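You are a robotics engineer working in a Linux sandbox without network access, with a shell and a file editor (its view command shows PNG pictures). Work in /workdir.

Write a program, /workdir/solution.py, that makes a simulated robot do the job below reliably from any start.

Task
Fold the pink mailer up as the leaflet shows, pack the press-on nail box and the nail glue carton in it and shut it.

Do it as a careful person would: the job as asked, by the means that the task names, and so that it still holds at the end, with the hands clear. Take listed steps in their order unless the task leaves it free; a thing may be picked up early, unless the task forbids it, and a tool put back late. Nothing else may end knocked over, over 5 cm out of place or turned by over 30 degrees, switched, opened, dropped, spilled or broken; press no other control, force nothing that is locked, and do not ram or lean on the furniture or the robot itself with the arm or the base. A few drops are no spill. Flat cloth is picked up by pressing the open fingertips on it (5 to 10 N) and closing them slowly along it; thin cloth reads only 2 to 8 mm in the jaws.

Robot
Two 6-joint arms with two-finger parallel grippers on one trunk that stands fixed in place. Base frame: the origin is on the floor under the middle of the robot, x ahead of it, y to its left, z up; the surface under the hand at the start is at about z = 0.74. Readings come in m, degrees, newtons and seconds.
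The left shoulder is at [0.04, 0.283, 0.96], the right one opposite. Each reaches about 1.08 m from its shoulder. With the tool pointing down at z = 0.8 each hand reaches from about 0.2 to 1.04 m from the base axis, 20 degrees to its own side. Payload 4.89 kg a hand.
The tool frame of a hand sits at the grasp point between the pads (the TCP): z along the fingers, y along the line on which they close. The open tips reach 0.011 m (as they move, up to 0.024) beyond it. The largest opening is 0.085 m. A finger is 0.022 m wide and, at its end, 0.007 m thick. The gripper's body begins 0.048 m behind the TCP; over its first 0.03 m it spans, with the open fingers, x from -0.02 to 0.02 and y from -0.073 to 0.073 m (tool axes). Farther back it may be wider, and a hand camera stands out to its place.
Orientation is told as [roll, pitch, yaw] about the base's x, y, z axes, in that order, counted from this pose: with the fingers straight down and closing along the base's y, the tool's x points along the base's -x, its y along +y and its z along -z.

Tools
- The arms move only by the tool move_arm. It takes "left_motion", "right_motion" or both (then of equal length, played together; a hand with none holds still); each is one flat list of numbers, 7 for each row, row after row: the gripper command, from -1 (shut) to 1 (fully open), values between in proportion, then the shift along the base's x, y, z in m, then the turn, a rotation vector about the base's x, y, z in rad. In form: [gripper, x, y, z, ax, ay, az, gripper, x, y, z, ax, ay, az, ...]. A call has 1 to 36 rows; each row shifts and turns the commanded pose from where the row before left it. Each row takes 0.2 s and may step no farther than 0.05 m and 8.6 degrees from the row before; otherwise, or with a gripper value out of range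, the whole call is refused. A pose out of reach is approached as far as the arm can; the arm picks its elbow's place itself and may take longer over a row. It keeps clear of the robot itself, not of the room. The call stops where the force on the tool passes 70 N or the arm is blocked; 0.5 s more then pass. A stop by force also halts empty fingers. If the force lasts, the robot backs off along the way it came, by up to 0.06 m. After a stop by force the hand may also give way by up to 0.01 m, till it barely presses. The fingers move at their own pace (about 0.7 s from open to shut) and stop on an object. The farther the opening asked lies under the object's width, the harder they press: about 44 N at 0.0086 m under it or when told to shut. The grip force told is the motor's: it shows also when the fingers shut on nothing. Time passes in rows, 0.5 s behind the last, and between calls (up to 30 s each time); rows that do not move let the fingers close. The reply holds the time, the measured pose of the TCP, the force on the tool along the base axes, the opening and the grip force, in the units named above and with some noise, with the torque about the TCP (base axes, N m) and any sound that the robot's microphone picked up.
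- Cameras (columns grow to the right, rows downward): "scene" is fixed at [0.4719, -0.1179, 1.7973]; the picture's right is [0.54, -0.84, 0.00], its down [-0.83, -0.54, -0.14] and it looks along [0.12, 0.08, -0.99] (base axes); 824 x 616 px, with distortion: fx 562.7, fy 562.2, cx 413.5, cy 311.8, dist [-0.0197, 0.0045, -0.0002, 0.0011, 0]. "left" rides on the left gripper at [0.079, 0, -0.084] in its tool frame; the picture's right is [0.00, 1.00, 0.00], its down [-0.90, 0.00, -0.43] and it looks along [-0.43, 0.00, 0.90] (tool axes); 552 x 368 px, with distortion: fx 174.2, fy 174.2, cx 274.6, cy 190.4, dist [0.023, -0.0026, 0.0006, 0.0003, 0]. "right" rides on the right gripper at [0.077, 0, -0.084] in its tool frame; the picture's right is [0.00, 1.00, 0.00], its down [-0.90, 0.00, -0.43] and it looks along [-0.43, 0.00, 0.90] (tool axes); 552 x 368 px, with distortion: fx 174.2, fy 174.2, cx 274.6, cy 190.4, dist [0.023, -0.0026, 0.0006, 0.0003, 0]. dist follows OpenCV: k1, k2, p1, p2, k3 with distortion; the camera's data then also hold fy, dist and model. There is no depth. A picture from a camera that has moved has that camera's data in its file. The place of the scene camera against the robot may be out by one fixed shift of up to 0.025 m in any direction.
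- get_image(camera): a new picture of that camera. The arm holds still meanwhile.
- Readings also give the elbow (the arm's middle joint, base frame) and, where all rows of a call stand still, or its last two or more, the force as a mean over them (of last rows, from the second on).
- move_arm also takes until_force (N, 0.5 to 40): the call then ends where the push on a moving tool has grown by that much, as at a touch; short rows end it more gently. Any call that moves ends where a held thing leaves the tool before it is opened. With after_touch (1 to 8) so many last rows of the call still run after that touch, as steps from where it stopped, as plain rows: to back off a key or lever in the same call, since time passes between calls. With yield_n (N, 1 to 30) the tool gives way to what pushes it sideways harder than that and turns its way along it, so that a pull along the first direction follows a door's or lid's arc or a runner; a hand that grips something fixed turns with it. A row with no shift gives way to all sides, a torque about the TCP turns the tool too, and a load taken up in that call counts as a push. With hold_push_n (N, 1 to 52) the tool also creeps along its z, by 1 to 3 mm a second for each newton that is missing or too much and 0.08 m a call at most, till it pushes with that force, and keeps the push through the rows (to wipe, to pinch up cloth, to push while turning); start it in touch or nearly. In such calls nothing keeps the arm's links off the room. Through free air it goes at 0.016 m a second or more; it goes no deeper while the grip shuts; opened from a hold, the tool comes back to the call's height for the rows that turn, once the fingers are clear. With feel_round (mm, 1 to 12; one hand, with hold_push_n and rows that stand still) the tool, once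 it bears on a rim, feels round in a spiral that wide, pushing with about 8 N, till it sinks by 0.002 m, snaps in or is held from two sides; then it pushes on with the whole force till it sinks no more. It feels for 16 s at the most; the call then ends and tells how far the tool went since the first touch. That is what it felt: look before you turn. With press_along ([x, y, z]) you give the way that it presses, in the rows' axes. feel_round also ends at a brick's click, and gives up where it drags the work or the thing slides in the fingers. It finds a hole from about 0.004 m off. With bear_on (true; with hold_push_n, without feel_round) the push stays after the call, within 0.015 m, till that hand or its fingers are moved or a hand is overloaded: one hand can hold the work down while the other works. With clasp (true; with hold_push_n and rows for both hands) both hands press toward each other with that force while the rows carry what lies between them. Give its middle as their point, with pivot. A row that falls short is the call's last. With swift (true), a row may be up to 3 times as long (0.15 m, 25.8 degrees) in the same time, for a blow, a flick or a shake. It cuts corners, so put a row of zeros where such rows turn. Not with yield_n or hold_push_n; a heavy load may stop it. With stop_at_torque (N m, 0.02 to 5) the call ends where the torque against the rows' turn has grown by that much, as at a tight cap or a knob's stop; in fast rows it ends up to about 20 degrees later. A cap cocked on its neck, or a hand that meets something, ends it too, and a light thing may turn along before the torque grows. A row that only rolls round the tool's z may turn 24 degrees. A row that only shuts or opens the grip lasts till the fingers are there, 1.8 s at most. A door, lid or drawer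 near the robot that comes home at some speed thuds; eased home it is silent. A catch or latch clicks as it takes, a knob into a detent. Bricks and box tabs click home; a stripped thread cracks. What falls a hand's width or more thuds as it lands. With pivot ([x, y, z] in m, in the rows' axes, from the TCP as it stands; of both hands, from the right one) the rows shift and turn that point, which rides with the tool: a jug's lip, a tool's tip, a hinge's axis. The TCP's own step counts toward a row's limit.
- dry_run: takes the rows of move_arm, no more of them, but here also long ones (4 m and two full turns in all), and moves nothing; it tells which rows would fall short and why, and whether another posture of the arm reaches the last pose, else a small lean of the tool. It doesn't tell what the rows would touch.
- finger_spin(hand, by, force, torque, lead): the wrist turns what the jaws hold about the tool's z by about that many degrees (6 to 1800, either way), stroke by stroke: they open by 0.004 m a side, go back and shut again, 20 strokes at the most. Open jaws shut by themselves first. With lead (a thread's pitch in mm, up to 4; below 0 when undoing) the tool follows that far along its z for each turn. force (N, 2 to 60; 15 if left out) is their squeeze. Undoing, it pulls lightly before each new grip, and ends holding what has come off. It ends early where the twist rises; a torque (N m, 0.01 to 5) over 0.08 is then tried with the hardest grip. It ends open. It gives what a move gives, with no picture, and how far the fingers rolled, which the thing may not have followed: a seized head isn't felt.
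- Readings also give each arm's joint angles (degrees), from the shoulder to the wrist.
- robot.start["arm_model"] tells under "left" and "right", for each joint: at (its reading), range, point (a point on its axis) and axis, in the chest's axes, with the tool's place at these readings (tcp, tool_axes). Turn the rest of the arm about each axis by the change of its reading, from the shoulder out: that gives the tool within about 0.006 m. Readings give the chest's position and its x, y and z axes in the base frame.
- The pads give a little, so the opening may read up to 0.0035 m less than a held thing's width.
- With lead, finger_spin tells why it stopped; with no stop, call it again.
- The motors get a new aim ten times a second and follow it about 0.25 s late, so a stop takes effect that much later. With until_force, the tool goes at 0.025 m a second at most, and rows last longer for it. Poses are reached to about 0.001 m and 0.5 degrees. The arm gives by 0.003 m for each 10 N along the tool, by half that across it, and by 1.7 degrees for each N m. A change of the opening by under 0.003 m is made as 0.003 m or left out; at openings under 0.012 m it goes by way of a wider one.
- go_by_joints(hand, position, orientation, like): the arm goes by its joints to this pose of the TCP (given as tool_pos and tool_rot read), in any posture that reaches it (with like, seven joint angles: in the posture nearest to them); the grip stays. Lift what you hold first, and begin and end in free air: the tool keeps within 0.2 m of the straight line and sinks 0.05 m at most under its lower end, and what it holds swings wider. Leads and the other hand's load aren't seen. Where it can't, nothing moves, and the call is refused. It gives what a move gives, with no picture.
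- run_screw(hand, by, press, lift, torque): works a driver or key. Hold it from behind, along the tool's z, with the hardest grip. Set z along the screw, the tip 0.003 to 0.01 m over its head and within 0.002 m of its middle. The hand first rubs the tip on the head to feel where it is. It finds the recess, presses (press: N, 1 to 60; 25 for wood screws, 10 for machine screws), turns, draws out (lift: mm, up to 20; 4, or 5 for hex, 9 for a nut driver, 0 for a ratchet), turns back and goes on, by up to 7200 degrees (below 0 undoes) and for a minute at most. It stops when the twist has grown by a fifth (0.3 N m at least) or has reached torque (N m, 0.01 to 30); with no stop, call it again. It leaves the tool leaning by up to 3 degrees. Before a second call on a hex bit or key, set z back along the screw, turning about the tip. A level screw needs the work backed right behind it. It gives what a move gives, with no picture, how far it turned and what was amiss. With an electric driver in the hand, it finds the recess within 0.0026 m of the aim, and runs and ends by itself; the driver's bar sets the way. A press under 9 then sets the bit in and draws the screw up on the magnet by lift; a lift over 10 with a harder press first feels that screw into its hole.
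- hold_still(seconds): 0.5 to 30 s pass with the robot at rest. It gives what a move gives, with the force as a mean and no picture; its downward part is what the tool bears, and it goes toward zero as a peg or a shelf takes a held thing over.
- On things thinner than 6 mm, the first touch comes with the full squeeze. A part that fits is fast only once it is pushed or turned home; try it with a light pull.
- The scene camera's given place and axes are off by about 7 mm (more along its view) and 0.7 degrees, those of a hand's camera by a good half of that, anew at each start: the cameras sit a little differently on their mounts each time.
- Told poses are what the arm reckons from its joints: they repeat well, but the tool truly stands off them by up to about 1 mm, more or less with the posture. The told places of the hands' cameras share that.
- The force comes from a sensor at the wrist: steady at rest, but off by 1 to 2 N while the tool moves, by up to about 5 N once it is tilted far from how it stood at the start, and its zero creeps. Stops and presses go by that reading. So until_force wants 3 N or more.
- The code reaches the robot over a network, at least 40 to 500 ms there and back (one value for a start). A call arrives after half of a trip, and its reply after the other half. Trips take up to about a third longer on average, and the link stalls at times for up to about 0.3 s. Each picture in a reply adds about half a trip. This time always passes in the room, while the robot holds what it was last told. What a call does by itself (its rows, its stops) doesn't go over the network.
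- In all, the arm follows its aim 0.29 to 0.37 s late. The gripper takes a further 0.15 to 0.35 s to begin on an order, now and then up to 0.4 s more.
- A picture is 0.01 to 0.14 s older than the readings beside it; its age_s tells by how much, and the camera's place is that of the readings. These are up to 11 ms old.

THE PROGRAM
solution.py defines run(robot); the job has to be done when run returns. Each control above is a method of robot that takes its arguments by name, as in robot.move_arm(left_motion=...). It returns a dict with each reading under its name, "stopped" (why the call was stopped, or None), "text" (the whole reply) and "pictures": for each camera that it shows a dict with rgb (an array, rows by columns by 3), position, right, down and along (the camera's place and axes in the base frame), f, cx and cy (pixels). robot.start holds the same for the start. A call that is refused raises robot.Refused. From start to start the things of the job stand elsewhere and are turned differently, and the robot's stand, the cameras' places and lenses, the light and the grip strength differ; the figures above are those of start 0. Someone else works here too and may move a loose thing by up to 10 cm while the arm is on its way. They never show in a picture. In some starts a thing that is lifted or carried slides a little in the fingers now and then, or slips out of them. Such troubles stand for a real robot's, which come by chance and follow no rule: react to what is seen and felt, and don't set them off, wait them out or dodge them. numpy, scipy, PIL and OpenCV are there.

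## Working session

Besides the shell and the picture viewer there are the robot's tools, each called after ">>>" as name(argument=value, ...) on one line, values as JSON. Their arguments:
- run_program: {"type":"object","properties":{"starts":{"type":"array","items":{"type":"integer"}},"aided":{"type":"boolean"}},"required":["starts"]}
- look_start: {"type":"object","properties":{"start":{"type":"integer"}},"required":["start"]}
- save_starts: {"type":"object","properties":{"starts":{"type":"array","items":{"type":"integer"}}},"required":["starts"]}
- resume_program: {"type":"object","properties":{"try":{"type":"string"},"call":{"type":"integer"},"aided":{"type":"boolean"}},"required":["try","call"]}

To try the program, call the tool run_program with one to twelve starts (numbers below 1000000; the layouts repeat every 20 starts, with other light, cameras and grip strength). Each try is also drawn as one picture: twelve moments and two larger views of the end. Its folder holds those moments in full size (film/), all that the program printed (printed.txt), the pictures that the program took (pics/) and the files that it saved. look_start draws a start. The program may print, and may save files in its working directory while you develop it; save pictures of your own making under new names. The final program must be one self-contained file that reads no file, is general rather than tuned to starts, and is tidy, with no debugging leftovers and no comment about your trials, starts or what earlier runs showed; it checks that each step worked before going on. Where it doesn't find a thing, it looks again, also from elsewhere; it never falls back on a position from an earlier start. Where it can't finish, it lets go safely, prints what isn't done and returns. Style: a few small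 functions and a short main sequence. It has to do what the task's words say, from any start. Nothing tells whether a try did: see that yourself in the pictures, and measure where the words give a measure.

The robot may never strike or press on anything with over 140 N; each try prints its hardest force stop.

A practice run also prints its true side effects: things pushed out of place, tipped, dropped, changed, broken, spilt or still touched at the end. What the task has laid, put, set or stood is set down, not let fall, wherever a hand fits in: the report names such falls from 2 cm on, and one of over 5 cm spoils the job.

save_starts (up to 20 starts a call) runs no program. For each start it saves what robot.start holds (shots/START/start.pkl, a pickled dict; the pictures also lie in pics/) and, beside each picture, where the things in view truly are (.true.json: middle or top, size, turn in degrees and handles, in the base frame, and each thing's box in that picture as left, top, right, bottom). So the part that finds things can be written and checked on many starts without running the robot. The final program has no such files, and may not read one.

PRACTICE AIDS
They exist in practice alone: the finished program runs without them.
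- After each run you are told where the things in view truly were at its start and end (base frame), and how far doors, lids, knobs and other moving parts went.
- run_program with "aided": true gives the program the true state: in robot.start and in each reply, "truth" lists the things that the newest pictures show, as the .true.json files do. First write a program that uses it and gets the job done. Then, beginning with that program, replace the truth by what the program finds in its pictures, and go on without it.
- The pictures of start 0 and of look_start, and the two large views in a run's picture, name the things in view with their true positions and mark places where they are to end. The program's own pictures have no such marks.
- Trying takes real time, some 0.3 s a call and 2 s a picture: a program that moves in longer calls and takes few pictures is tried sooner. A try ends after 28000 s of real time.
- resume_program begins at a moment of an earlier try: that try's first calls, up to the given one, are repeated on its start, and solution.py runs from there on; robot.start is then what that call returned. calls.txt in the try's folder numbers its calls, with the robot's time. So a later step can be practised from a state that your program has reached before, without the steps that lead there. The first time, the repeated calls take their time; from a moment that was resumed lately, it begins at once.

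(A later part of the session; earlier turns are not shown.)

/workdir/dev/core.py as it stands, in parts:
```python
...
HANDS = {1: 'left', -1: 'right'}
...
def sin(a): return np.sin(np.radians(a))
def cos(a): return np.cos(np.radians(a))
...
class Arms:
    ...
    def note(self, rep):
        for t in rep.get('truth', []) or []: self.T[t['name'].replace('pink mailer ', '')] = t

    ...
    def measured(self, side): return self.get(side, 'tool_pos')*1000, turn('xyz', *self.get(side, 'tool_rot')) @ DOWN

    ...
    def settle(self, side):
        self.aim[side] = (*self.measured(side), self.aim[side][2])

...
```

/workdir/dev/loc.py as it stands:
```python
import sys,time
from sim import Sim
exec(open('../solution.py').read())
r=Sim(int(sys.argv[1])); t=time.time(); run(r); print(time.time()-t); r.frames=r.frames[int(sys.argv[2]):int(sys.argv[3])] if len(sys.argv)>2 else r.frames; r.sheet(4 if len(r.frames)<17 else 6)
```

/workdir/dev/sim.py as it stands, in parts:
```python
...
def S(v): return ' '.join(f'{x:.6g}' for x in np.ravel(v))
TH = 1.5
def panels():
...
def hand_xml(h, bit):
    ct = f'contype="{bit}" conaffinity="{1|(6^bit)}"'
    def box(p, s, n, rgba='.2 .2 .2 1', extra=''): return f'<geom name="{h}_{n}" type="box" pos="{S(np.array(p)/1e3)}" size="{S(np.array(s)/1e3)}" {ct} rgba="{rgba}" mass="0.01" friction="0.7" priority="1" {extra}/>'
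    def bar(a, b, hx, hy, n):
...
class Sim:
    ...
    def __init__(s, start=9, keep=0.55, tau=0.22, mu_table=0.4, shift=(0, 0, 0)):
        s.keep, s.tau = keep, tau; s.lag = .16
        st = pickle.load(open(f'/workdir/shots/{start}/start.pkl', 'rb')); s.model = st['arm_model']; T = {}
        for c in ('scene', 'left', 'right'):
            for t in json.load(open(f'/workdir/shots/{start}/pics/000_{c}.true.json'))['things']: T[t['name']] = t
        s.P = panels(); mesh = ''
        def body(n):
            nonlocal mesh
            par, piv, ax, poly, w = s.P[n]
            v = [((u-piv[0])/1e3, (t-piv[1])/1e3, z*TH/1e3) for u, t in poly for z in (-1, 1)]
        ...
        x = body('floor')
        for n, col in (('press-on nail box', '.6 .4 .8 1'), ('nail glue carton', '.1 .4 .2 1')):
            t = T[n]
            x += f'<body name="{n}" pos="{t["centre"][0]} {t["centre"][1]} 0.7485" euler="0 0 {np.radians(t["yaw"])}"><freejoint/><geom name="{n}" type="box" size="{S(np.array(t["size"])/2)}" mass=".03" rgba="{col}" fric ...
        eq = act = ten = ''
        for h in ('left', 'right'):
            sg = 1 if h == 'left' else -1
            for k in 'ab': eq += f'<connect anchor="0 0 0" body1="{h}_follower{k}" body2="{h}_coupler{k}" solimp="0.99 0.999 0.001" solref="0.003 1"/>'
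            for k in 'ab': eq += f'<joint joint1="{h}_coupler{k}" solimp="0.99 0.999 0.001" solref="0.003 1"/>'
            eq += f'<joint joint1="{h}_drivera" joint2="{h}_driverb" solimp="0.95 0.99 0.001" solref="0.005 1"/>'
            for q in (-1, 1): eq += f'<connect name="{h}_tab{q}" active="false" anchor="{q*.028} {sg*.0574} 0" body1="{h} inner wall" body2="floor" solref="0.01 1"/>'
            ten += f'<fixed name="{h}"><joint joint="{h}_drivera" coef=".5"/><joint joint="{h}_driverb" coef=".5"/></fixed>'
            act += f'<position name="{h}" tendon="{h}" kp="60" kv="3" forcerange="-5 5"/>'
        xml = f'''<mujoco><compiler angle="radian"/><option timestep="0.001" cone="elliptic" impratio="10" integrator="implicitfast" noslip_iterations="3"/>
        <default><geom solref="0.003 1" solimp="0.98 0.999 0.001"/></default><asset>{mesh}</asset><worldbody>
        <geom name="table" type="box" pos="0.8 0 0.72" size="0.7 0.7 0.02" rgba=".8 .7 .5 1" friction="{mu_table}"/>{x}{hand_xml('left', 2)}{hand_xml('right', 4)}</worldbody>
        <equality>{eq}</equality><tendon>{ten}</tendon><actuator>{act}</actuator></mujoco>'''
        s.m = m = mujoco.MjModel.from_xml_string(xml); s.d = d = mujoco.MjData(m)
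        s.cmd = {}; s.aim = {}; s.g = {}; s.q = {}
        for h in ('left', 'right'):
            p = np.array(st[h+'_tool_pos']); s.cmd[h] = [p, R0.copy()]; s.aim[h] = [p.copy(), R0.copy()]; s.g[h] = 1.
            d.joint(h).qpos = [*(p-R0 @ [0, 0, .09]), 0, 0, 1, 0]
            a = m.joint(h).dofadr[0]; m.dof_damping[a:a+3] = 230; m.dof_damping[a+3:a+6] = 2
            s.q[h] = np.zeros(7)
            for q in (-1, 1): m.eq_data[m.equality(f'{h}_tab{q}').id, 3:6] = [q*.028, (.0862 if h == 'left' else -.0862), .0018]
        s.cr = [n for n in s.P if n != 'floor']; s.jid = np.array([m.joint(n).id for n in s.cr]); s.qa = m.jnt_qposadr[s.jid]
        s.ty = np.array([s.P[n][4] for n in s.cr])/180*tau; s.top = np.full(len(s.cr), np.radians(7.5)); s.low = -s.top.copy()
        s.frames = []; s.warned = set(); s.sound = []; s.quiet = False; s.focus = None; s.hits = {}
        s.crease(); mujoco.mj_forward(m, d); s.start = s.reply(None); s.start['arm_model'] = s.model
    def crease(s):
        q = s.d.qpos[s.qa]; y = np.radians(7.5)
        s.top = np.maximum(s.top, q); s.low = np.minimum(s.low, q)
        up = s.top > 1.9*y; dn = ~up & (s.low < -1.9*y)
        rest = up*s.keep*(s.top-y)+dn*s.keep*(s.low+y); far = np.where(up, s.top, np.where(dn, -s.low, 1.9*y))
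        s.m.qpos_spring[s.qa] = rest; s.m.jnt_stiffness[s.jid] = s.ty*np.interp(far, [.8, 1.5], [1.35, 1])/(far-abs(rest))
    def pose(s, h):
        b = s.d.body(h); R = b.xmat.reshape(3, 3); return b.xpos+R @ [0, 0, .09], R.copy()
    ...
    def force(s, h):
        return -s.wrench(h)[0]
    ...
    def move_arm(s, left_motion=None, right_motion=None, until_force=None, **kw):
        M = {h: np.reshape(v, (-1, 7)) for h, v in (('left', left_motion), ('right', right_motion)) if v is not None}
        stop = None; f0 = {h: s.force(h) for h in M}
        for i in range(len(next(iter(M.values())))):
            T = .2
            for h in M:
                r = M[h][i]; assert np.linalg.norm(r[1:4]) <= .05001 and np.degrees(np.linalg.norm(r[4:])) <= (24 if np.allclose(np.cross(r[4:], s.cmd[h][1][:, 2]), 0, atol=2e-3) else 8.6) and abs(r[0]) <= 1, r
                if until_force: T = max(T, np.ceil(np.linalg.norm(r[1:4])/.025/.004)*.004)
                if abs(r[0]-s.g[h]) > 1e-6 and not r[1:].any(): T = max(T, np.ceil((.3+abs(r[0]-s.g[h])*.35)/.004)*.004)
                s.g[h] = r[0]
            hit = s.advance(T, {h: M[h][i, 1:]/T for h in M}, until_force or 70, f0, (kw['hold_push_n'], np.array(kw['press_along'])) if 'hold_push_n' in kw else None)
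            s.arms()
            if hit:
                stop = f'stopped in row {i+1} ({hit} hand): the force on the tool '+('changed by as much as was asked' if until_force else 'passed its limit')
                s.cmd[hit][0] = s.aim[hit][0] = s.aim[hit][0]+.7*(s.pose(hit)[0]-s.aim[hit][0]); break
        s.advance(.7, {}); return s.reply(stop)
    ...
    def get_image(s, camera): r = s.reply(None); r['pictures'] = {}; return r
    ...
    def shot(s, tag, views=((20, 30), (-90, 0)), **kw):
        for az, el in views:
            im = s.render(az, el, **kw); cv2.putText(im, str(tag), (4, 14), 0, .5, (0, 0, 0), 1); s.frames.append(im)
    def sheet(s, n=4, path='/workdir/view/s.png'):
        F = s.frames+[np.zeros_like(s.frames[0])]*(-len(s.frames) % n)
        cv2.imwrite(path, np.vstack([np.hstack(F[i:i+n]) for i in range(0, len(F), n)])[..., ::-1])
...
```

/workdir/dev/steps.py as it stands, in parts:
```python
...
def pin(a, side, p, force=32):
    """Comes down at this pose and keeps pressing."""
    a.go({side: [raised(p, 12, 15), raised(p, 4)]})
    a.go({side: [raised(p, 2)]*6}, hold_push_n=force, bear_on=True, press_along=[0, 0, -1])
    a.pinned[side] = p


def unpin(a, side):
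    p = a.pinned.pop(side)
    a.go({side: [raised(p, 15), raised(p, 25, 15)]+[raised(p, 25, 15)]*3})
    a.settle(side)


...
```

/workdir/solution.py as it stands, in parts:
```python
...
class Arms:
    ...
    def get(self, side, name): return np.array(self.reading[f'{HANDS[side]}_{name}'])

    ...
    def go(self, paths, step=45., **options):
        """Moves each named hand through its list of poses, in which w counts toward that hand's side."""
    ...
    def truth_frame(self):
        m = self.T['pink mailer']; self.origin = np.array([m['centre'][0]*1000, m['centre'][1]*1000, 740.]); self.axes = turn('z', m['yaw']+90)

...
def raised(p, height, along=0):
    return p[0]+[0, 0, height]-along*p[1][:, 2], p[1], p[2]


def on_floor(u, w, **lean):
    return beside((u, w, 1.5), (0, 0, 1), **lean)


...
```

```bash
cd /workdir; grep -H '^lift' runs/01[5-9]*/printed.txt runs/02[01]*/printed.txt | cut -c6-170; ls runs/022_start9/pics runs/022_start9/film; sed -n 1,14p runs/022_start2/calls.txt | cut -c1-200
```

```text
016_start2/printed.txt:lift 2.2 [0.9 8.5 0.6] [ 1.3  0.6 -4.2]
016_start9/printed.txt:lift 2.2 [ 1.   8.3 -0.5] [-0.4  1.2 -2. ]
016_start9/printed.txt:lift 3.7 [0.  6.8 0.5] [ 1.3 11.2 -4.3]
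016_start9/printed.txt:lift 6.4 [-12.    0.7   3.1] [-7.4  2.5  4.3]
016_start9/printed.txt:lift 3.8 [-7.6 -0.2  3.1] [ 1.7 -0.8 -4.4]
017_start2/printed.txt:lift 4.6 -0.5 3.4 [0.9,7.2,0.8] [-0.8  0.5 -0.2]
017_start2/printed.txt:lift 6.4 -0.2 3.3 [-0.1,5.9,0.5] [-1.1  0.6  0.1]
017_start2/printed.txt:lift 6.2 -0.1 3.4 [0.1,4.9,-0.1] 5.4 [0.8,7.1,0.1] [-1.   0.5  0.1]
017_start2/printed.txt:lift 5.4 -0.2 3.2 [0.1,-0.2,-0.4] 6.6 [0.3,7.6,-0.5] [-1.1  0.3 -0.4]
017_start9/printed.txt:lift 4.7 -0.4 3.8 [1.6,8.3,0.5] [-0.2  1.   0.5]
017_start9/printed.txt:lift 5.0 -0.7 3.0 [-0.8,5.2,1.3] 5.0 [0.9,8.8,0.7] [ 2.4 13.2 -3.5]
017_start9/printed.txt:lift 7.5 -0.1 4.0 [-9.4,1.2,2.2] 6.0 [-13.1,1.1,2.6] [-4.1  0.7  0.1]
017_start9/printed.txt:lift 5.6 -0.1 4.0 [-1.0,-0.3,0.6] 8.0 [-0.8,-0.3,-0.5] 12.0 [-8.0,0.5,0.5] 14.5 [-15.3,-0.1,4.4] [-3.3  1.  -3. ]
017_start9/printed.txt:lift 5.9 -0.1 4.0 [-0.5,0.1,-0.5] 8.0 [-0.3,0.4,0.0] 12.0 [-3.8,0.1,-0.3] 16.0 [-13.6,-0.0,2.5] [-3.6 -0.5 -2.5]
017_start9/printed.txt:lift 6.1 0.0 4.0 [-0.3,-0.3,-0.3] 8.0 [-0.1,-0.3,0.0] 12.0 [-2.9,0.4,-0.7] 16.0 [-12.7,-0.6,1.1] [-2.5  0.9 -2.3]
021_start2/printed.txt:lift -1.0 4.5 [-1,-1,3] 9.0 [0,1,3] 13.5 [1,2,3] 17.4 [1,3,3] 21.0 [0,3,3] 24.6 [1,3,3] 0.4
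021_start2/printed.txt:lift -0.7 4.5 [0,0,0] 9.0 [0,1,2] 13.4 [0,0,0] 17.9 [0,0,0] 22.4 [0,0,0] 26.9 [1,1,0] 0.4
021_start2/printed.txt:lift -0.1 4.5 [0,0,0] 9.0 [0,0,0] 13.5 [0,0,0] 18.0 [0,0,0] 22.5 [0,0,0] 27.0 [0,1,0] 0.5
021_start2/printed.txt:lift 0.1 4.5 [0,0,0] 9.0 [0,0,0] 13.5 [0,0,0] 18.0 [0,0,0] 22.5 [0,0,2] 27.0 [0,1,0] 1.0
021_start5/printed.txt:lift -1.0 4.5 [0,12,5] 1.4
021_start5/printed.txt:lift -0.9 4.5 [1,3,3] 7.9 [0,3,3] 11.7 [1,3,3] 15.4 [0,2,2] 19.2 [1,2,3] 23.0 [0,2,3] 0.7
021_start5/printed.txt:lift -0.8 4.5 [1,2,3] 8.4 [0,2,3] 12.2 [0,2,3] 16.2 [0,2,3] 20.0 [1,2,3] 23.9 [0,2,3] 0.5
021_start5/printed.txt:lift -0.6 4.5 [0,3,3] 8.2 [1,3,3] 11.9 [0,2,3] 15.8 [0,2,3] 19.8 [0,2,3] 23.9 [0,2,2] 0.7
021_start7/printed.txt:lift -0.6 4.5 [1,0,-1] 9.0 [1,3,2] 12.5 [1,3,3] 15.9 [1,3,2] 19.3 [1,3,2] 22.7 [2,3,2] 0.4
021_start7/printed.txt:lift -0.5 4.5 [0,2,3] 8.6 [-1,2,3] 12.4 [-1,3,4] 16.0 [-1,1,3] 20.4 [0,1,3] 24.7 [-1,3,4] 0.9
021_start7/printed.txt:lift -0.3 4.5 [0,1,1] 8.8 [0,0,-1] 13.3 [0,1,0] 17.8 [0,0,0] 22.3 [0,1,-1] 26.8 [0,1,1] 0.4
021_start7/printed.txt:lift -0.2 4.5 [0,0,0] 9.0 [0,1,0] 13.5 [0,2,2] 17.7 [0,0,-1] 22.2 [0,1,2] 26.4 [0,1,0] 0.4
021_start9/printed.txt:lift -1.0 4.5 [2,10,0] 1.3
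021_start9/printed.txt:lift -0.7 4.5 [-1,11,4] 0.9
021_start9/printed.txt:lift -0.9 4.5 [-1,8,3] 6.5 [1,12,3] 0.5
021_start9/printed.txt:lift -1.0 4.5 [1,3,3] 8.1 [-1,13,4] 0.9
runs/022_start9/film:
00_0s.png
01_17s.png
02_36s.png
03_50s.png
04_69s.png
05_88s.png
06_107s.png
07_128s.png
08_154s.png
09_176s.png
10_237s.png
11_253s.png

runs/022_start9/pics:
000_left.json
000_left.png
000_right.json
000_right.png
000_scene.json
000_scene.png
032_left.json
032_left.png
037_left.json
037_left.png
041_right.json
041_right.png
049_right.json
049_right.png
052_right.json
052_right.png
057_left.json
057_left.png
068_left.json
068_left.png
075_right.json
075_right.png
082_right.json
082_right.png
091_left.json
091_left.png
097_left.json
097_left.png
101_left.json
101_left.png
103_left.json
103_left.png
105_left.json
105_left.png
108_left.json
108_left.png
113_left.json
113_left.png
115_left.json
115_left.png
117_left.json
117_left.png
120_left.json
120_left.png
122_left.json
122_left.png
126_scene.json
126_scene.png
127_left.json
127_left.png
128_right.json
128_right.png
1 3.0 s move_arm
2 4.4 s move_arm
3 6.5 s move_arm
4 8.5 s move_arm
5 10.2 s move_arm
6 11.2 s move_arm
7 13.0 s move_arm
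8 14.4 s move_arm
9 17.3 s move_arm
10 21.5 s move_arm
11 23.4 s move_arm
12 25.4 s move_arm
13 27.0 s move_arm
14 28.1 s move_arm
```

```bash
cd /workdir; cat dev/sheet.py; cat runs/022_start9/calls.txt | cut -c1-60 | awk 'NR>50' | tr '\n' ';'; grep -n 'STOP' runs/022_start*/printed.txt | cut -c1-200
```

```text
import sys,glob
from PIL import Image
import numpy as np
# usage: sheet.py pattern ncol scale [first last] ; run dir = newest unless RUN is set
import os
run=os.environ.get('RUN') or sorted(glob.glob('/workdir/runs/*'))[-1]
fs=sorted(glob.glob(run+'/'+sys.argv[1])); n=int(sys.argv[2]); sc=float(sys.argv[3])
fs=[f for f in fs if '/000_' not in f]
if len(sys.argv)>4: fs=fs[int(sys.argv[4]):int(sys.argv[5])]
ims=[Image.open(f).convert('RGB') for f in fs]
w=int(552*sc);h=int(368*sc)
W=Image.new('RGB',(w*n,h*((len(ims)+n-1)//n)))
from PIL import ImageDraw
for i,im in enumerate(ims):
    if 'scene' not in fs[i] and 'film' not in fs[i]: im=im.rotate(180)
    im=Image.fromarray((255*(np.array(im.resize((w,h),Image.LANCZOS))/255)**0.75).astype(np.uint8))
    ImageDraw.Draw(im).text((3,3),os.path.basename(fs[i]),fill=(255,255,0))
    W.paste(im,((i%n)*w,(i//n)*h))
W.save('/workdir/view/a.png')
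51 107.7 s get_image;52 113.6 s move_arm;53 115.0 s move_arm;54 120.3 s move_arm;55 126.1 s move_arm;56 126.3 s get_image;57 128.0 s move_arm;58 129.5 s move_arm;59 130.8 s move_arm;60 135.0 s move_arm;61 135.3 s get_image;62 138.7 s move_arm;63 142.5 s move_arm;64 147.5 s move_arm;65 148.8 s move_arm;66 154.2 s move_arm;67 160.0 s move_arm;68 160.3 s get_image;69 162.0 s move_arm;70 163.5 s move_arm;71 164.9 s move_arm;72 169.1 s move_arm;73 169.3 s get_image;74 170.8 s move_arm;75 175.7 s move_arm;76 175.9 s get_image;77 178.0 s move_arm;78 178.2 s get_image;79 180.9 s move_arm;80 181.2 s get_image;81 189.3 s move_arm;82 189.5 s get_image;83 192.8 s move_arm;84 194.5 s move_arm;85 225.3 s move_arm;86 225.6 s get_image;87 231.4 s move_arm;88 231.7 s get_image;89 234.5 s move_arm;90 234.8 s get_image;91 237.4 s move_arm;92 237.7 s get_image;93 245.7 s move_arm;94 246.0 s get_image;95 248.1 s move_arm;96 251.6 s move_arm;97 251.9 s get_image;98 252.3 s get_image;99 252.6 s get_image;runs/022_start5/printed.txt:21:STOP stopped in row 5 (right hand): the held thing left the tool; the commanded pose is now the measured one
runs/022_start7/printed.txt:4:STOP stopped in row 3 (right hand): the held thing left the tool; the commanded pose is now the measured one
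runs/022_start7/printed.txt:19:STOP stopped in row 4 (right hand): the arm was blocked; the commanded pose is now the measured one
```

```bash
cd /workdir; RUN=runs/022_start9 python3 dev/sheet.py 'pics/1[01]*_left.png' 3 1.0 0 6; cp view/a.png view/b.png;  RUN=runs/022_start7 python3 dev/sheet.py 'film/*.png' 4 0.8
```

```text
(no output)
```

View /workdir/view/b.png

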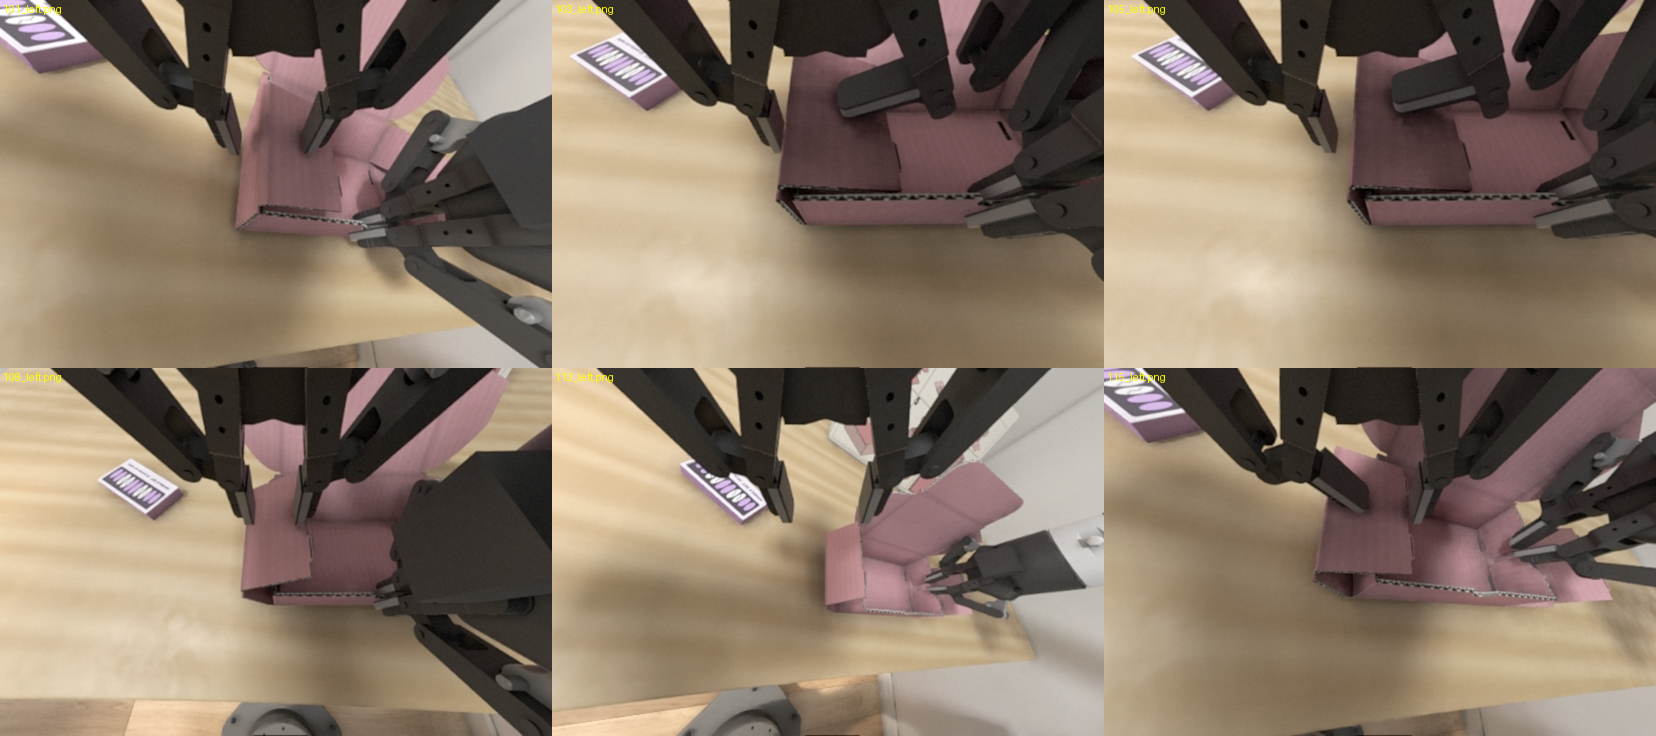

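View /workdir/view/a.png

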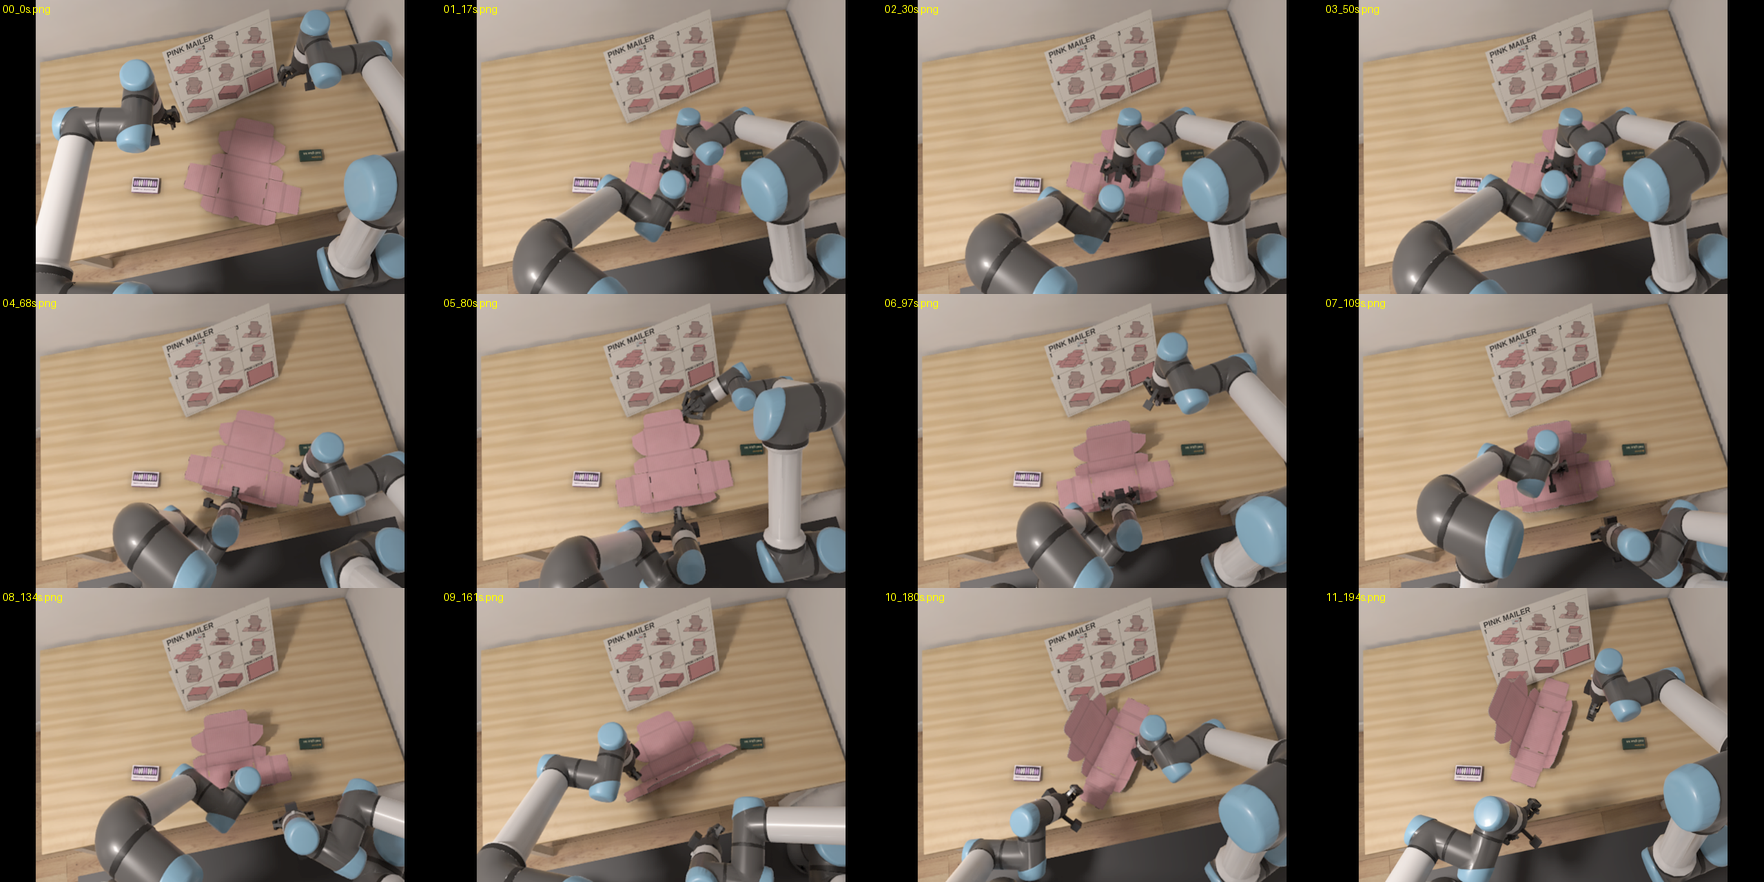

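```bash
cd /workdir; ls runs/022_start5/pics | grep png | tr '\n' ' '; RUN=runs/022_start5 python3 dev/sheet.py 'pics/*t.png' 3 1.0 7 16; cp view/a.png view/b.png; python3 -c "
from PIL import Image
import glob
f=sorted(glob.glob('runs/022_start5/film/*.png'));print(f, Image.open(f[0]).size)"; sed -n 66,90p runs/022_start5/calls.txt | tr '\n' ';'; cat runs/022_start7/calls.txt | sed -n 52,66p| tr '\n' ';'
```

```text
000_left.png 000_right.png 000_scene.png 030_right.png 035_right.png 039_left.png 047_left.png 050_left.png 055_right.png 066_right.png 073_left.png 080_left.png 089_right.png 095_right.png 100_right.png 103_right.png 105_right.png 107_right.png 111_right.png 114_scene.png 115_left.png 116_right.png ['runs/022_start5/film/00_0s.png', 'runs/022_start5/film/01_18s.png', 'runs/022_start5/film/02_30s.png', 'runs/022_start5/film/03_51s.png', 'runs/022_start5/film/04_62s.png', 'runs/022_start5/film/05_81s.png', 'runs/022_start5/film/06_93s.png', 'runs/022_start5/film/07_111s.png', 'runs/022_start5/film/08_126s.png', 'runs/022_start5/film/09_153s.png', 'runs/022_start5/film/10_176s.png', 'runs/022_start5/film/11_195s.png'] (640, 400)
66 150.5 s move_arm;67 150.6 s get_image;68 153.0 s move_arm;69 154.4 s move_arm;70 155.6 s move_arm;71 159.6 s move_arm;72 159.7 s get_image;73 162.8 s move_arm;74 164.4 s move_arm;75 170.4 s move_arm;76 170.6 s get_image;77 175.6 s move_arm;78 175.7 s get_image;79 177.6 s move_arm;80 177.7 s get_image;81 180.2 s move_arm;82 180.3 s get_image;83 188.2 s move_arm;84 189.2 s move_arm;85 189.3 s get_image;86 191.2 s move_arm;87 194.6 s move_arm;88 194.7 s get_image;89 194.9 s get_image;90 195.1 s get_image;52 101.7 s move_arm;53 102.9 s move_arm;54 104.8 s move_arm;55 106.6 s move_arm;56 108.9 s move_arm;57 110.7 s move_arm;58 111.9 s move_arm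;59 112.0 s get_image;60 118.2 s move_arm;61 119.4 s move_arm;62 120.5 s move_arm;63 126.0 s move_arm;64 126.2 s get_image;65 127.2 s move_arm;66 128.1 s move_arm;
```

View /workdir/view/b.png

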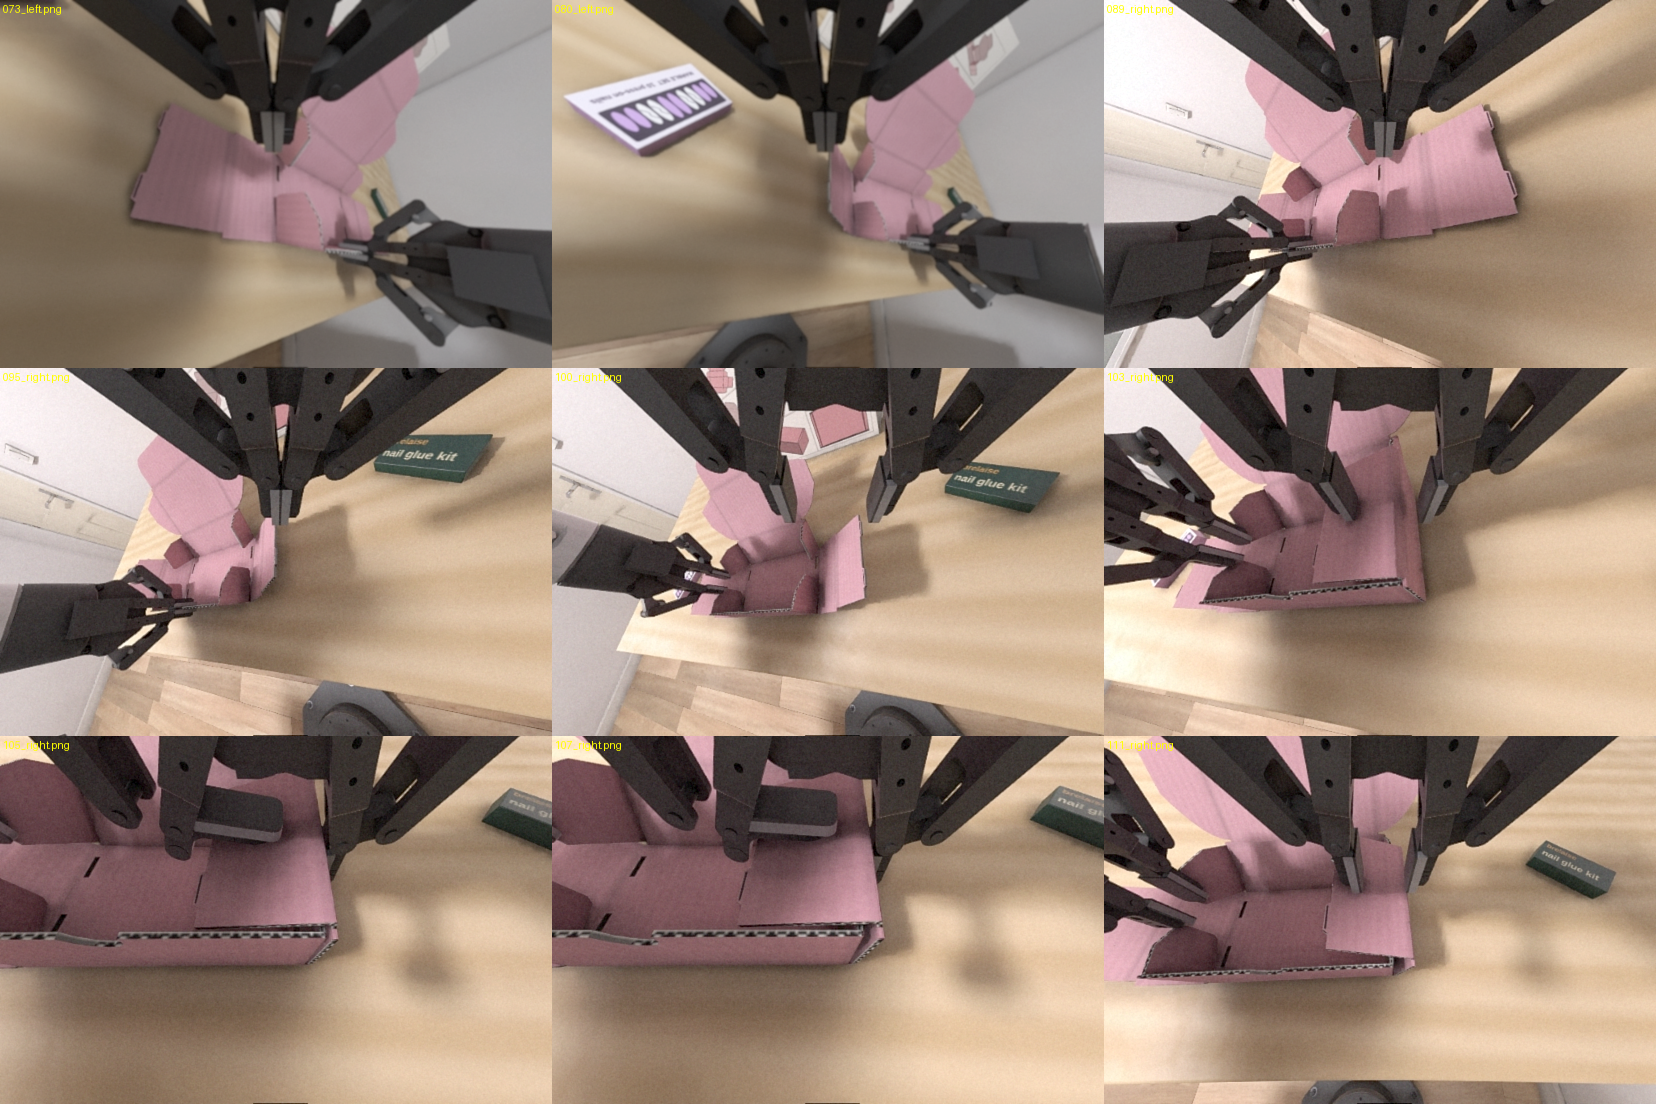

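```bash
cd /workdir
cd dev; python3 - <<'E'
s=open('sim.py').read()
s=s.replace("""            for k in 'ab': eq += f'<joint joint1="{h}_coupler{k}" solimp="0.99 0.999 0.001" solref="0.003 1"/>'\n""","")
i=s.index('    def crease(s):'); j=s.index('    def pose(s, h):')
s=s[:i]+'''    def crease(s):
        q = s.d.qpos[s.qa]; y = np.radians(7.5)
        s.top = np.maximum(s.top, abs(q))
        lo = np.where(q > 1.9*y, s.keep*(q-y), q-1.9*y); hi = np.where(q < -1.9*y, s.keep*(q+y), q+np.where(s.top > 1.9*y, 1.2*y, 1.9*y))
        s.low = rest = np.clip(s.low, np.minimum(lo, hi), hi); far = np.maximum(s.top, 1.9*y)
        s.m.qpos_spring[s.qa] = rest; s.m.jnt_stiffness[s.jid] = s.ty*np.interp(far, [.8, 1.5], [1.35, 1])/(far-(s.top > 1.9*y)*s.keep*(far-y))
'''+s[j:]
s=s.replace("s.low = -s.top.copy()","s.low = 0*s.top")
s=s.replace('friction="0.7" priority="1"','friction="{MU}" priority="1"').replace("TH = 1.5","TH = 1.5; MU = 0.8")
open('sim.py','w').write(s)
E
timeout 500 python3 loc.py 5 24 40
```

```text
lift -0.0 5.0 [-3,0,0] 10.0 [-4,0,0] 15.0 [-4,0,0] 20.0 [-4,0,0] 25.0 [-4,0,0] [0,0,0] [0. 0. 0.]
lift -0.0 5.0 [0,0,0] 10.0 [0,0,0] 15.0 [0,0,0] 20.0 [0,0,0] 25.0 [0,0,0] [0,0,0] [0. 0. 0.]
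lift -0.0 5.0 [0,0,0] 10.0 [0,0,0] 15.0 [0,0,0] 20.0 [0,0,0] 25.0 [0,0,0] [0,0,0] [0. 0. 0.]
lift -0.0 5.0 [0,0,0] 10.0 [0,0,0] 15.0 [0,0,0] 20.0 [0,0,0] 25.0 [0,0,0] [0,0,0] [0. 0. 0.]
```

```bash
cd /workdir/dev; cat > t2.py <<'E'
import sys,time
import sim
from sim import Sim
exec(open('../solution.py').read())
for mu in (0.8,1.0,1.3):
    sim.MU=mu
    r=Sim(9); a=Arms(r); a.truth_frame(); a.pinned={}
    for back,gap in ((30,85),(5,85),(-40,85),(0,50),(0,20)):
        p=on_floor(0,0,back=back,gap=gap); a.go({1:[raised(p,60)]*4}); a.go({1:[raised(p,3)]})
        out=[]
        for d in (0,-2,-4,-8,-12):
            a.go({1:[raised(p,d)]*2}); out.append((round(a.force(1)[2]),round(a.get(1,'opening')*1000)))
        print(mu,back,gap,out); a.go({1:[raised(p,60)]*4})
E
python3 t2.py
```

```text
0.8 30 85 [(1, 84), (6, 84), (10, 85), (20, 85), (12, 85)]
0.8 5 85 [(1, 84), (6, 84), (9, 85), (9, 85), (7, 85)]
0.8 -40 85 [(1, 84), (6, 84), (10, 85), (20, 85), (30, 85)]
0.8 0 50 [(1, 49), (6, 49), (11, 49), (18, 51), (5, 55)]
0.8 0 20 [(0, 18), (6, 18), (11, 18), (22, 18), (32, 19)]
1.0 30 85 [(1, 84), (6, 84), (10, 85), (20, 85), (30, 85)]
1.0 5 85 [(1, 84), (6, 84), (9, 85), (19, 85), (8, 85)]
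1.0 -40 85 [(1, 84), (6, 84), (10, 85), (20, 85), (30, 85)]
1.0 0 50 [(1, 49), (6, 49), (11, 49), (18, 51), (5, 55)]
1.0 0 20 [(0, 18), (6, 18), (11, 18), (22, 18), (32, 19)]
1.3 30 85 [(1, 84), (6, 84), (10, 85), (20, 85), (30, 85)]
1.3 5 85 [(1, 84), (6, 84), (9, 85), (19, 85), (29, 85)]
1.3 -40 85 [(1, 84), (6, 84), (10, 85), (20, 85), (30, 85)]
1.3 0 50 [(1, 49), (6, 49), (11, 49), (18, 51), (5, 55)]
1.3 0 20 [(0, 18), (6, 18), (11, 18), (22, 18), (32, 19)]
```

```bash
cd /workdir/dev; sed -i 's/MU = 0.8/MU = 1.2/' sim.py; cat > e6.py <<'E'


def run(robot):
    a = Arms(robot); a.truth_frame(); a.pinned = {}
    side = -1 if a.axes[1, 0] > 0 else 1; w = 30
    rng = np.random.default_rng(int(a.origin[0]))
    p = on_floor(0, -w, back=30, gap=85)
    a.go({-side: [raised(p, 70, 30)], side: [pose(-130, w+40, 90)]}); pin(a, -side, p, 40)
    V = [('x', 0, 0, 14), ('x', 7, 0, 14), ('x', 0, 20, 14), ('x', 7, 20, 14), ('x', 0, 0, 8), ('x', 7, 0, 8), ('y', 0, 0, 14), ('y', 7, 0, 14), ('y', -4, 0, 14), ('x', 14, 0, 14)]
    for k in rng.permutation(len(V)):
        face, lean, yaw, push = V[k]
        def edge(angle, depth):
            r = 58.5-depth
            kw = dict(x=-11, y=-7*(yaw > 0), spin=-yaw) if face == 'x' else dict(spin=-90, y=7)
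            P = pose(-54-r*cos(angle), w, r*sin(angle), back=lean, **kw)
            tips = np.array([P[0]+P[1] @ [x, y, 24] for x in (-11, 11) for y in (-7, 7)])
            return P[0]+[-54-r*cos(angle)-tips[:, 0].max()-3*max(0, sin(lean)), 0, r*sin(angle)-tips[:, 2].min()], P[1], 0
        a.go({side: [raised(edge(0, -6), 15)]+[raised(edge(0, -6), 4)]*4}); a.settle(side)
        free, depth = a.force(side), 0
        F = lambda: '%.0f,%.0f' % tuple((a.force(side)-free)[::2])
        a.go({side: [raised(edge(0, -6), -2.5)]*4})
        a.level[side] += 0.38*(a.force(side)-free)[2]-2.7
        a.go({side: [edge(0, -6)]})
        for _ in range(5):
            depth += np.clip((push+1+(a.force(side)-free)[0])/2.3, 1, 5)
            a.go({side: [edge(0, depth)]*3}, step=6)
            if (free-a.force(side))[0] > push-1.5: break
        def Z():
            P, R = a.measured(side)
            return '%.1f' % (min((P+R @ [x, y, 24.1])[2] for x in (-11, 11) for y in (-7, 7))-740)
        log = [F()+'@'+Z()]
        for t in (2, 4, 7, 11):
            a.go({side: [edge(t, depth)]*3}); log += [F()+'@'+Z()]
            if (free-a.force(side))[0] < 2: break
        else:
            a.go({side: [edge(5, depth)]})
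        a.go({side: [raised(edge(0, -6), 3)]*2})
        print(V[k], f'd{depth:.1f} l{a.level[side]:.1f}', *log)
        a.note(robot.get_image(camera=HANDS[side])); a.truth_frame()
    unpin(a, -side)
E
cat core.py steps.py e6.py > ../solution.py; sed 's/r.frames=r.frames.*//' loc.py > loc0.py; python3 loc0.py 5
```

```text
('y', 0, 0, 14) d22.3 l0.0 -5,0@0.1 -4,-0@1.1 -4,-0@2.3 -4,-1@4.0 -4,-1@6.4
   [sim 33.7] contact left_cam / right_body 0.5 N
('x', 14, 0, 14) d17.7 l0.0 -12,0@0.0 -11,-2@0.7 -11,-4@1.4 -11,-6@2.6 -10,-7@5.1
   [sim 60.2] contact left_cam / right_drvb 1.2 N
('y', -4, 0, 14) d23.5 l-0.2 -5,0@-0.0 -4,-0@0.9 -4,-2@1.7 -3,-4@2.6 -4,-7@3.9
('x', 7, 0, 14) d6.1 l-0.0 -13,1@0.6 -13,-2@1.1 -12,-5@1.8 -12,-9@3.1 -12,-13@5.2
('x', 7, 20, 14) d6.1 l-0.1 -13,0@0.1 -13,-3@0.6 -12,-6@1.3 -12,-10@2.5 -12,-14@4.5
('x', 0, 0, 8) d4.1 l0.1 -7,0@0.1 -6,-3@0.9 -6,-4@2.1 -6,-7@4.1 -6,-11@6.1
('x', 0, 20, 14) d9.5 l0.1 -13,1@0.0 -11,-3@0.5 -11,-5@1.4 -11,-8@2.7 -11,-12@4.7
   [sim 129.1] arms 20 mm apart, links 5,6
('x', 7, 0, 8) d1.0 l6.6 -14,4@8.3 -13,0@8.6 -13,-4@9.2 -12,-9@10.2 -12,-14@12.3
   [sim 144.8] arms -3 mm apart, links 5,6
('y', 7, 0, 14) d5.0 l8.8 -14,6@10.5 -13,2@11.1 -12,-1@11.6 -12,-7@12.5 -12,-13@13.7
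('x', 0, 0, 14) d8.5 l9.0 -13,3@9.6 -12,-1@9.9 -12,-5@10.4 -11,-10@11.3 -11,-14@13.2
67.73248147964478
```

```bash
cd /workdir/dev; cat > t1.py <<'E'
import sys,time
from sim import Sim
exec(open('../solution.py').read())
g=Arms.go
def go(self,*a,**k):
    r=g(self,*a,**k); m=[t for t in self.reading['truth'] if t['name']=='pink mailer'][0]
    d=self.axes.T@(np.array(m['centre'])*1000-self.origin); print('   ',self.reading['time'],d.round(1),m['yaw']+90,m['tilt'],self.force(1),self.force(-1)); self.robot.shot(self.reading['time'],views=((-90,0),))
    if self.reading['time']>float(sys.argv[2]): self.robot.sheet(5); raise SystemExit
    return r
Arms.go=go
r=Sim(int(sys.argv[1])); run(r)
E
python3 t1.py 5 20
```

```text
    2.5 [0.  0.  1.5] 14.0 0 [-0.04838438 -0.19405915 -0.1       ] [-0.07283738 -0.12122176 -0.1       ]
    3.8 [0.  0.  1.5] 14.0 0 [ 0.   0.  -0.1] [ 0. -0.  0.]
    5.7 [0.2 0.  1.5] 14.0 0 [-0.67868538 -0.65527563 38.1       ] [ 0. -0.  0.]
    9.4 [1.  0.5 1.5] 13.900000000000006 0 [-1.40523351 -2.32923137 33.9       ] [ 0. -0.  0.]
    10.9 [1.4 0.6 1.5] 13.900000000000006 0 [-1.79283017 -3.05708357 32.        ] [ 0.  -0.   7.2]
    11.8 [1.6 0.7 1.5] 13.799999999999997 0 [-1.9866285  -3.42100967 30.8       ] [ 0.  -0.   0.4]
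    13.3 [2.  0.9 1.5] 13.799999999999997 0 [-2.32584078 -3.95480273 28.8       ] [-1.94033064 -0.07153331  0.3       ]
    14.6 [2.3 0.8 1.5] 13.799999999999997 0 [-2.76234345 -4.05209312 26.5       ] [-6.96089378 -0.1896253   0.2       ]
    15.9 [6.9 1.6 1.5] 14.099999999999994 0 [-0.38759666 -0.7278522  10.6       ] [-4.17174999 -0.21564319  0.6       ]
    17.2 [10.7  1.7  1.5] 14.099999999999994 0 [ 3.00765594 -0.3376474   5.6       ] [-5.60274058 -0.26324513  0.3       ]
    18.5 [15.4  1.6  1.5] 14.099999999999994 0 [ 3.15306989 -0.16778044  2.8       ] [-4.58406047 -0.21538238  0.3       ]
    19.8 [16.   1.6  1.5] 14.099999999999994 0 [ 2.74075941 -0.16804125  2.7       ] [-3.97769085 -0.16725881 -0.2       ]
    21.1 [16.1  1.6  1.5] 14.099999999999994 0 [ 2.95901074 -0.11939606  2.6       ] [-3.97769085 -0.16725881 -0.5       ]
```

View /workdir/view/s.png

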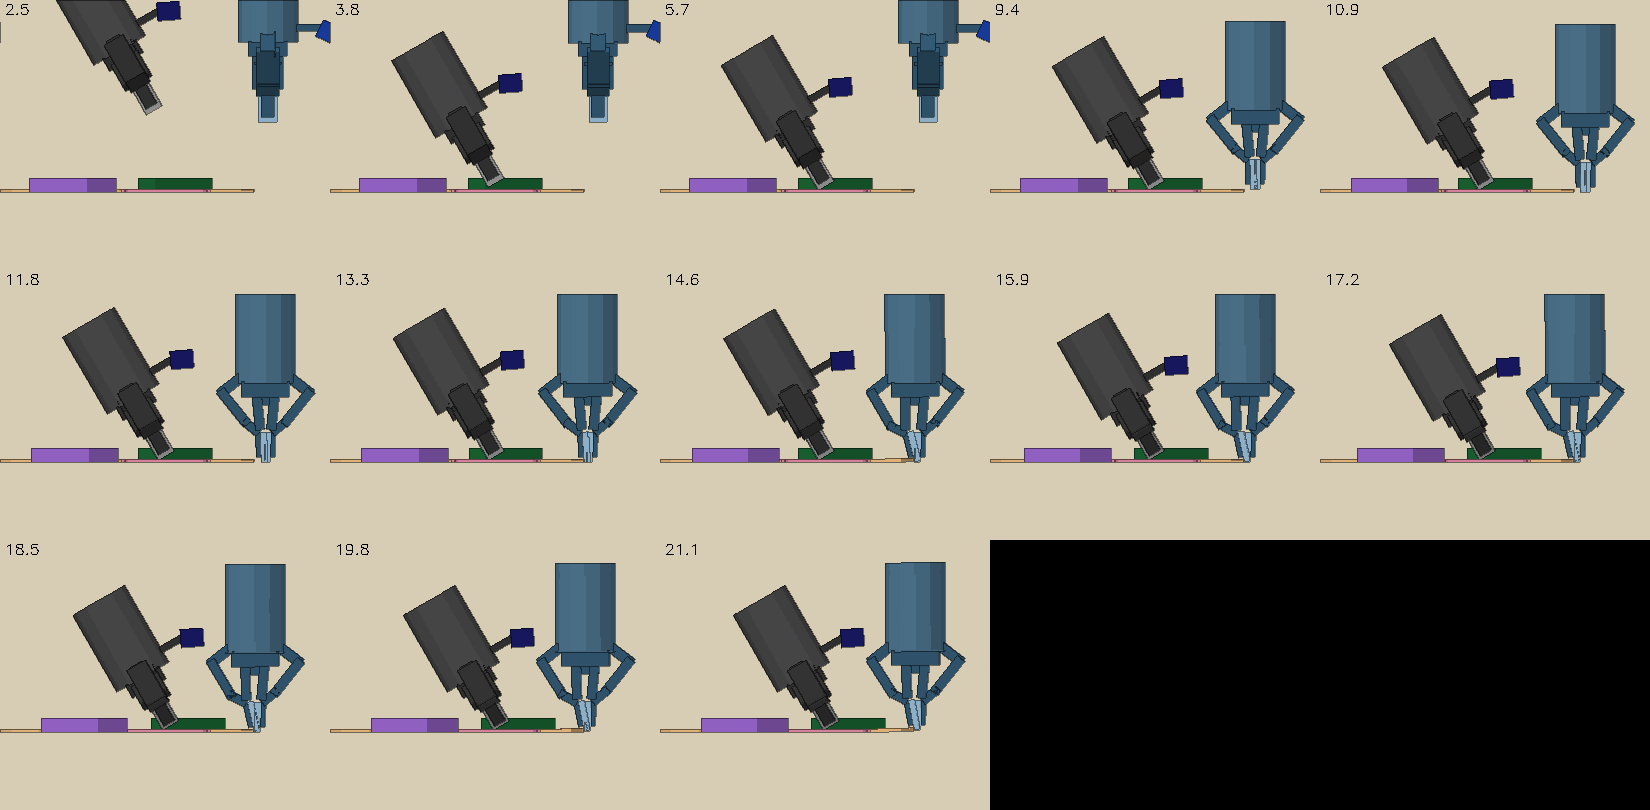

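```bash
cd /workdir/dev; python3 - <<'E'
s=open('sim.py').read()
s=s.replace("""            eq += f'<joint joint1="{h}_drivera\"""","""            for k in 'ab': eq += f'<joint name="{h}_stiff{k}" joint1="{h}_coupler{k}" solimp="0.99 0.999 0.001" solref="0.003 1"/>'
            eq += f'<joint joint1="{h}_drivera\"""")
s=s.replace("                s.g[h] = r[0]\n","                s.g[h] = r[0]\n                for k in 'ab': s.d.eq_active[s.m.equality(h+'_stiff'+k).id] = abs(r[0]) > .95 and not s.soft\n")
s=s.replace("s.lag = .16","s.lag = .16; s.soft = False")
open('sim.py','w').write(s)
E
sed -i "s/('y', 0, 0, 14), ('y', 7, 0, 14), ('y', -4, 0, 14)/('y', 0, 0, 8), ('x', -3, 0, 14), ('x', 0, 0, 20)/" e6.py
cat core.py steps.py e6.py > ../solution.py; python3 loc0.py 5
```

```text
('y', 0, 0, 8) d5.4 l0.0 -9,0@0.0 -9,-0@1.6 -8,-1@3.2 -9,-1@5.8 -9,-2@9.2
('x', 14, 0, 14) d6.3 l0.0 -15,0@0.1 -14,0@1.8 -14,0@3.6 -14,-0@6.2 -14,-1@9.6
('x', 0, 0, 20) d8.8 l0.0 -19,1@0.1 -19,-0@1.3 -19,-1@2.9 -19,-1@5.5 -19,-1@8.9
('x', 7, 0, 14) d5.0 l0.0 -13,1@0.1 -13,0@1.7 -13,-0@3.5 -13,-0@6.2 -13,-2@9.5
('x', 7, 20, 14) d6.8 l-0.1 -15,1@-0.0 -15,0@1.6 -14,0@3.4 -14,-0@5.9 -14,-1@9.1
('x', 0, 0, 8) d3.9 l0.0 -10,1@0.1 -10,-0@1.6 -10,-1@3.3 -10,-1@5.9 -11,-2@9.5
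('x', 0, 20, 14) d6.9 l0.1 -15,1@0.1 -15,-0@1.5 -14,-0@3.2 -15,-1@5.7 -15,-1@9.1
('x', 7, 0, 8) d3.9 l0.0 -10,1@0.0 -10,-0@1.7 -10,-0@3.5 -10,-1@6.1 -10,-2@9.5
('x', -3, 0, 14) d6.1 l0.1 -15,1@0.4 -15,-0@1.8 -15,-0@3.6 -14,-1@6.2 -15,-1@9.7
('x', 0, 0, 14) d6.1 l-0.0 -15,1@0.1 -15,-0@1.4 -15,-1@3.1 -15,-1@5.8 -15,-1@9.2
47.0161817073822
```

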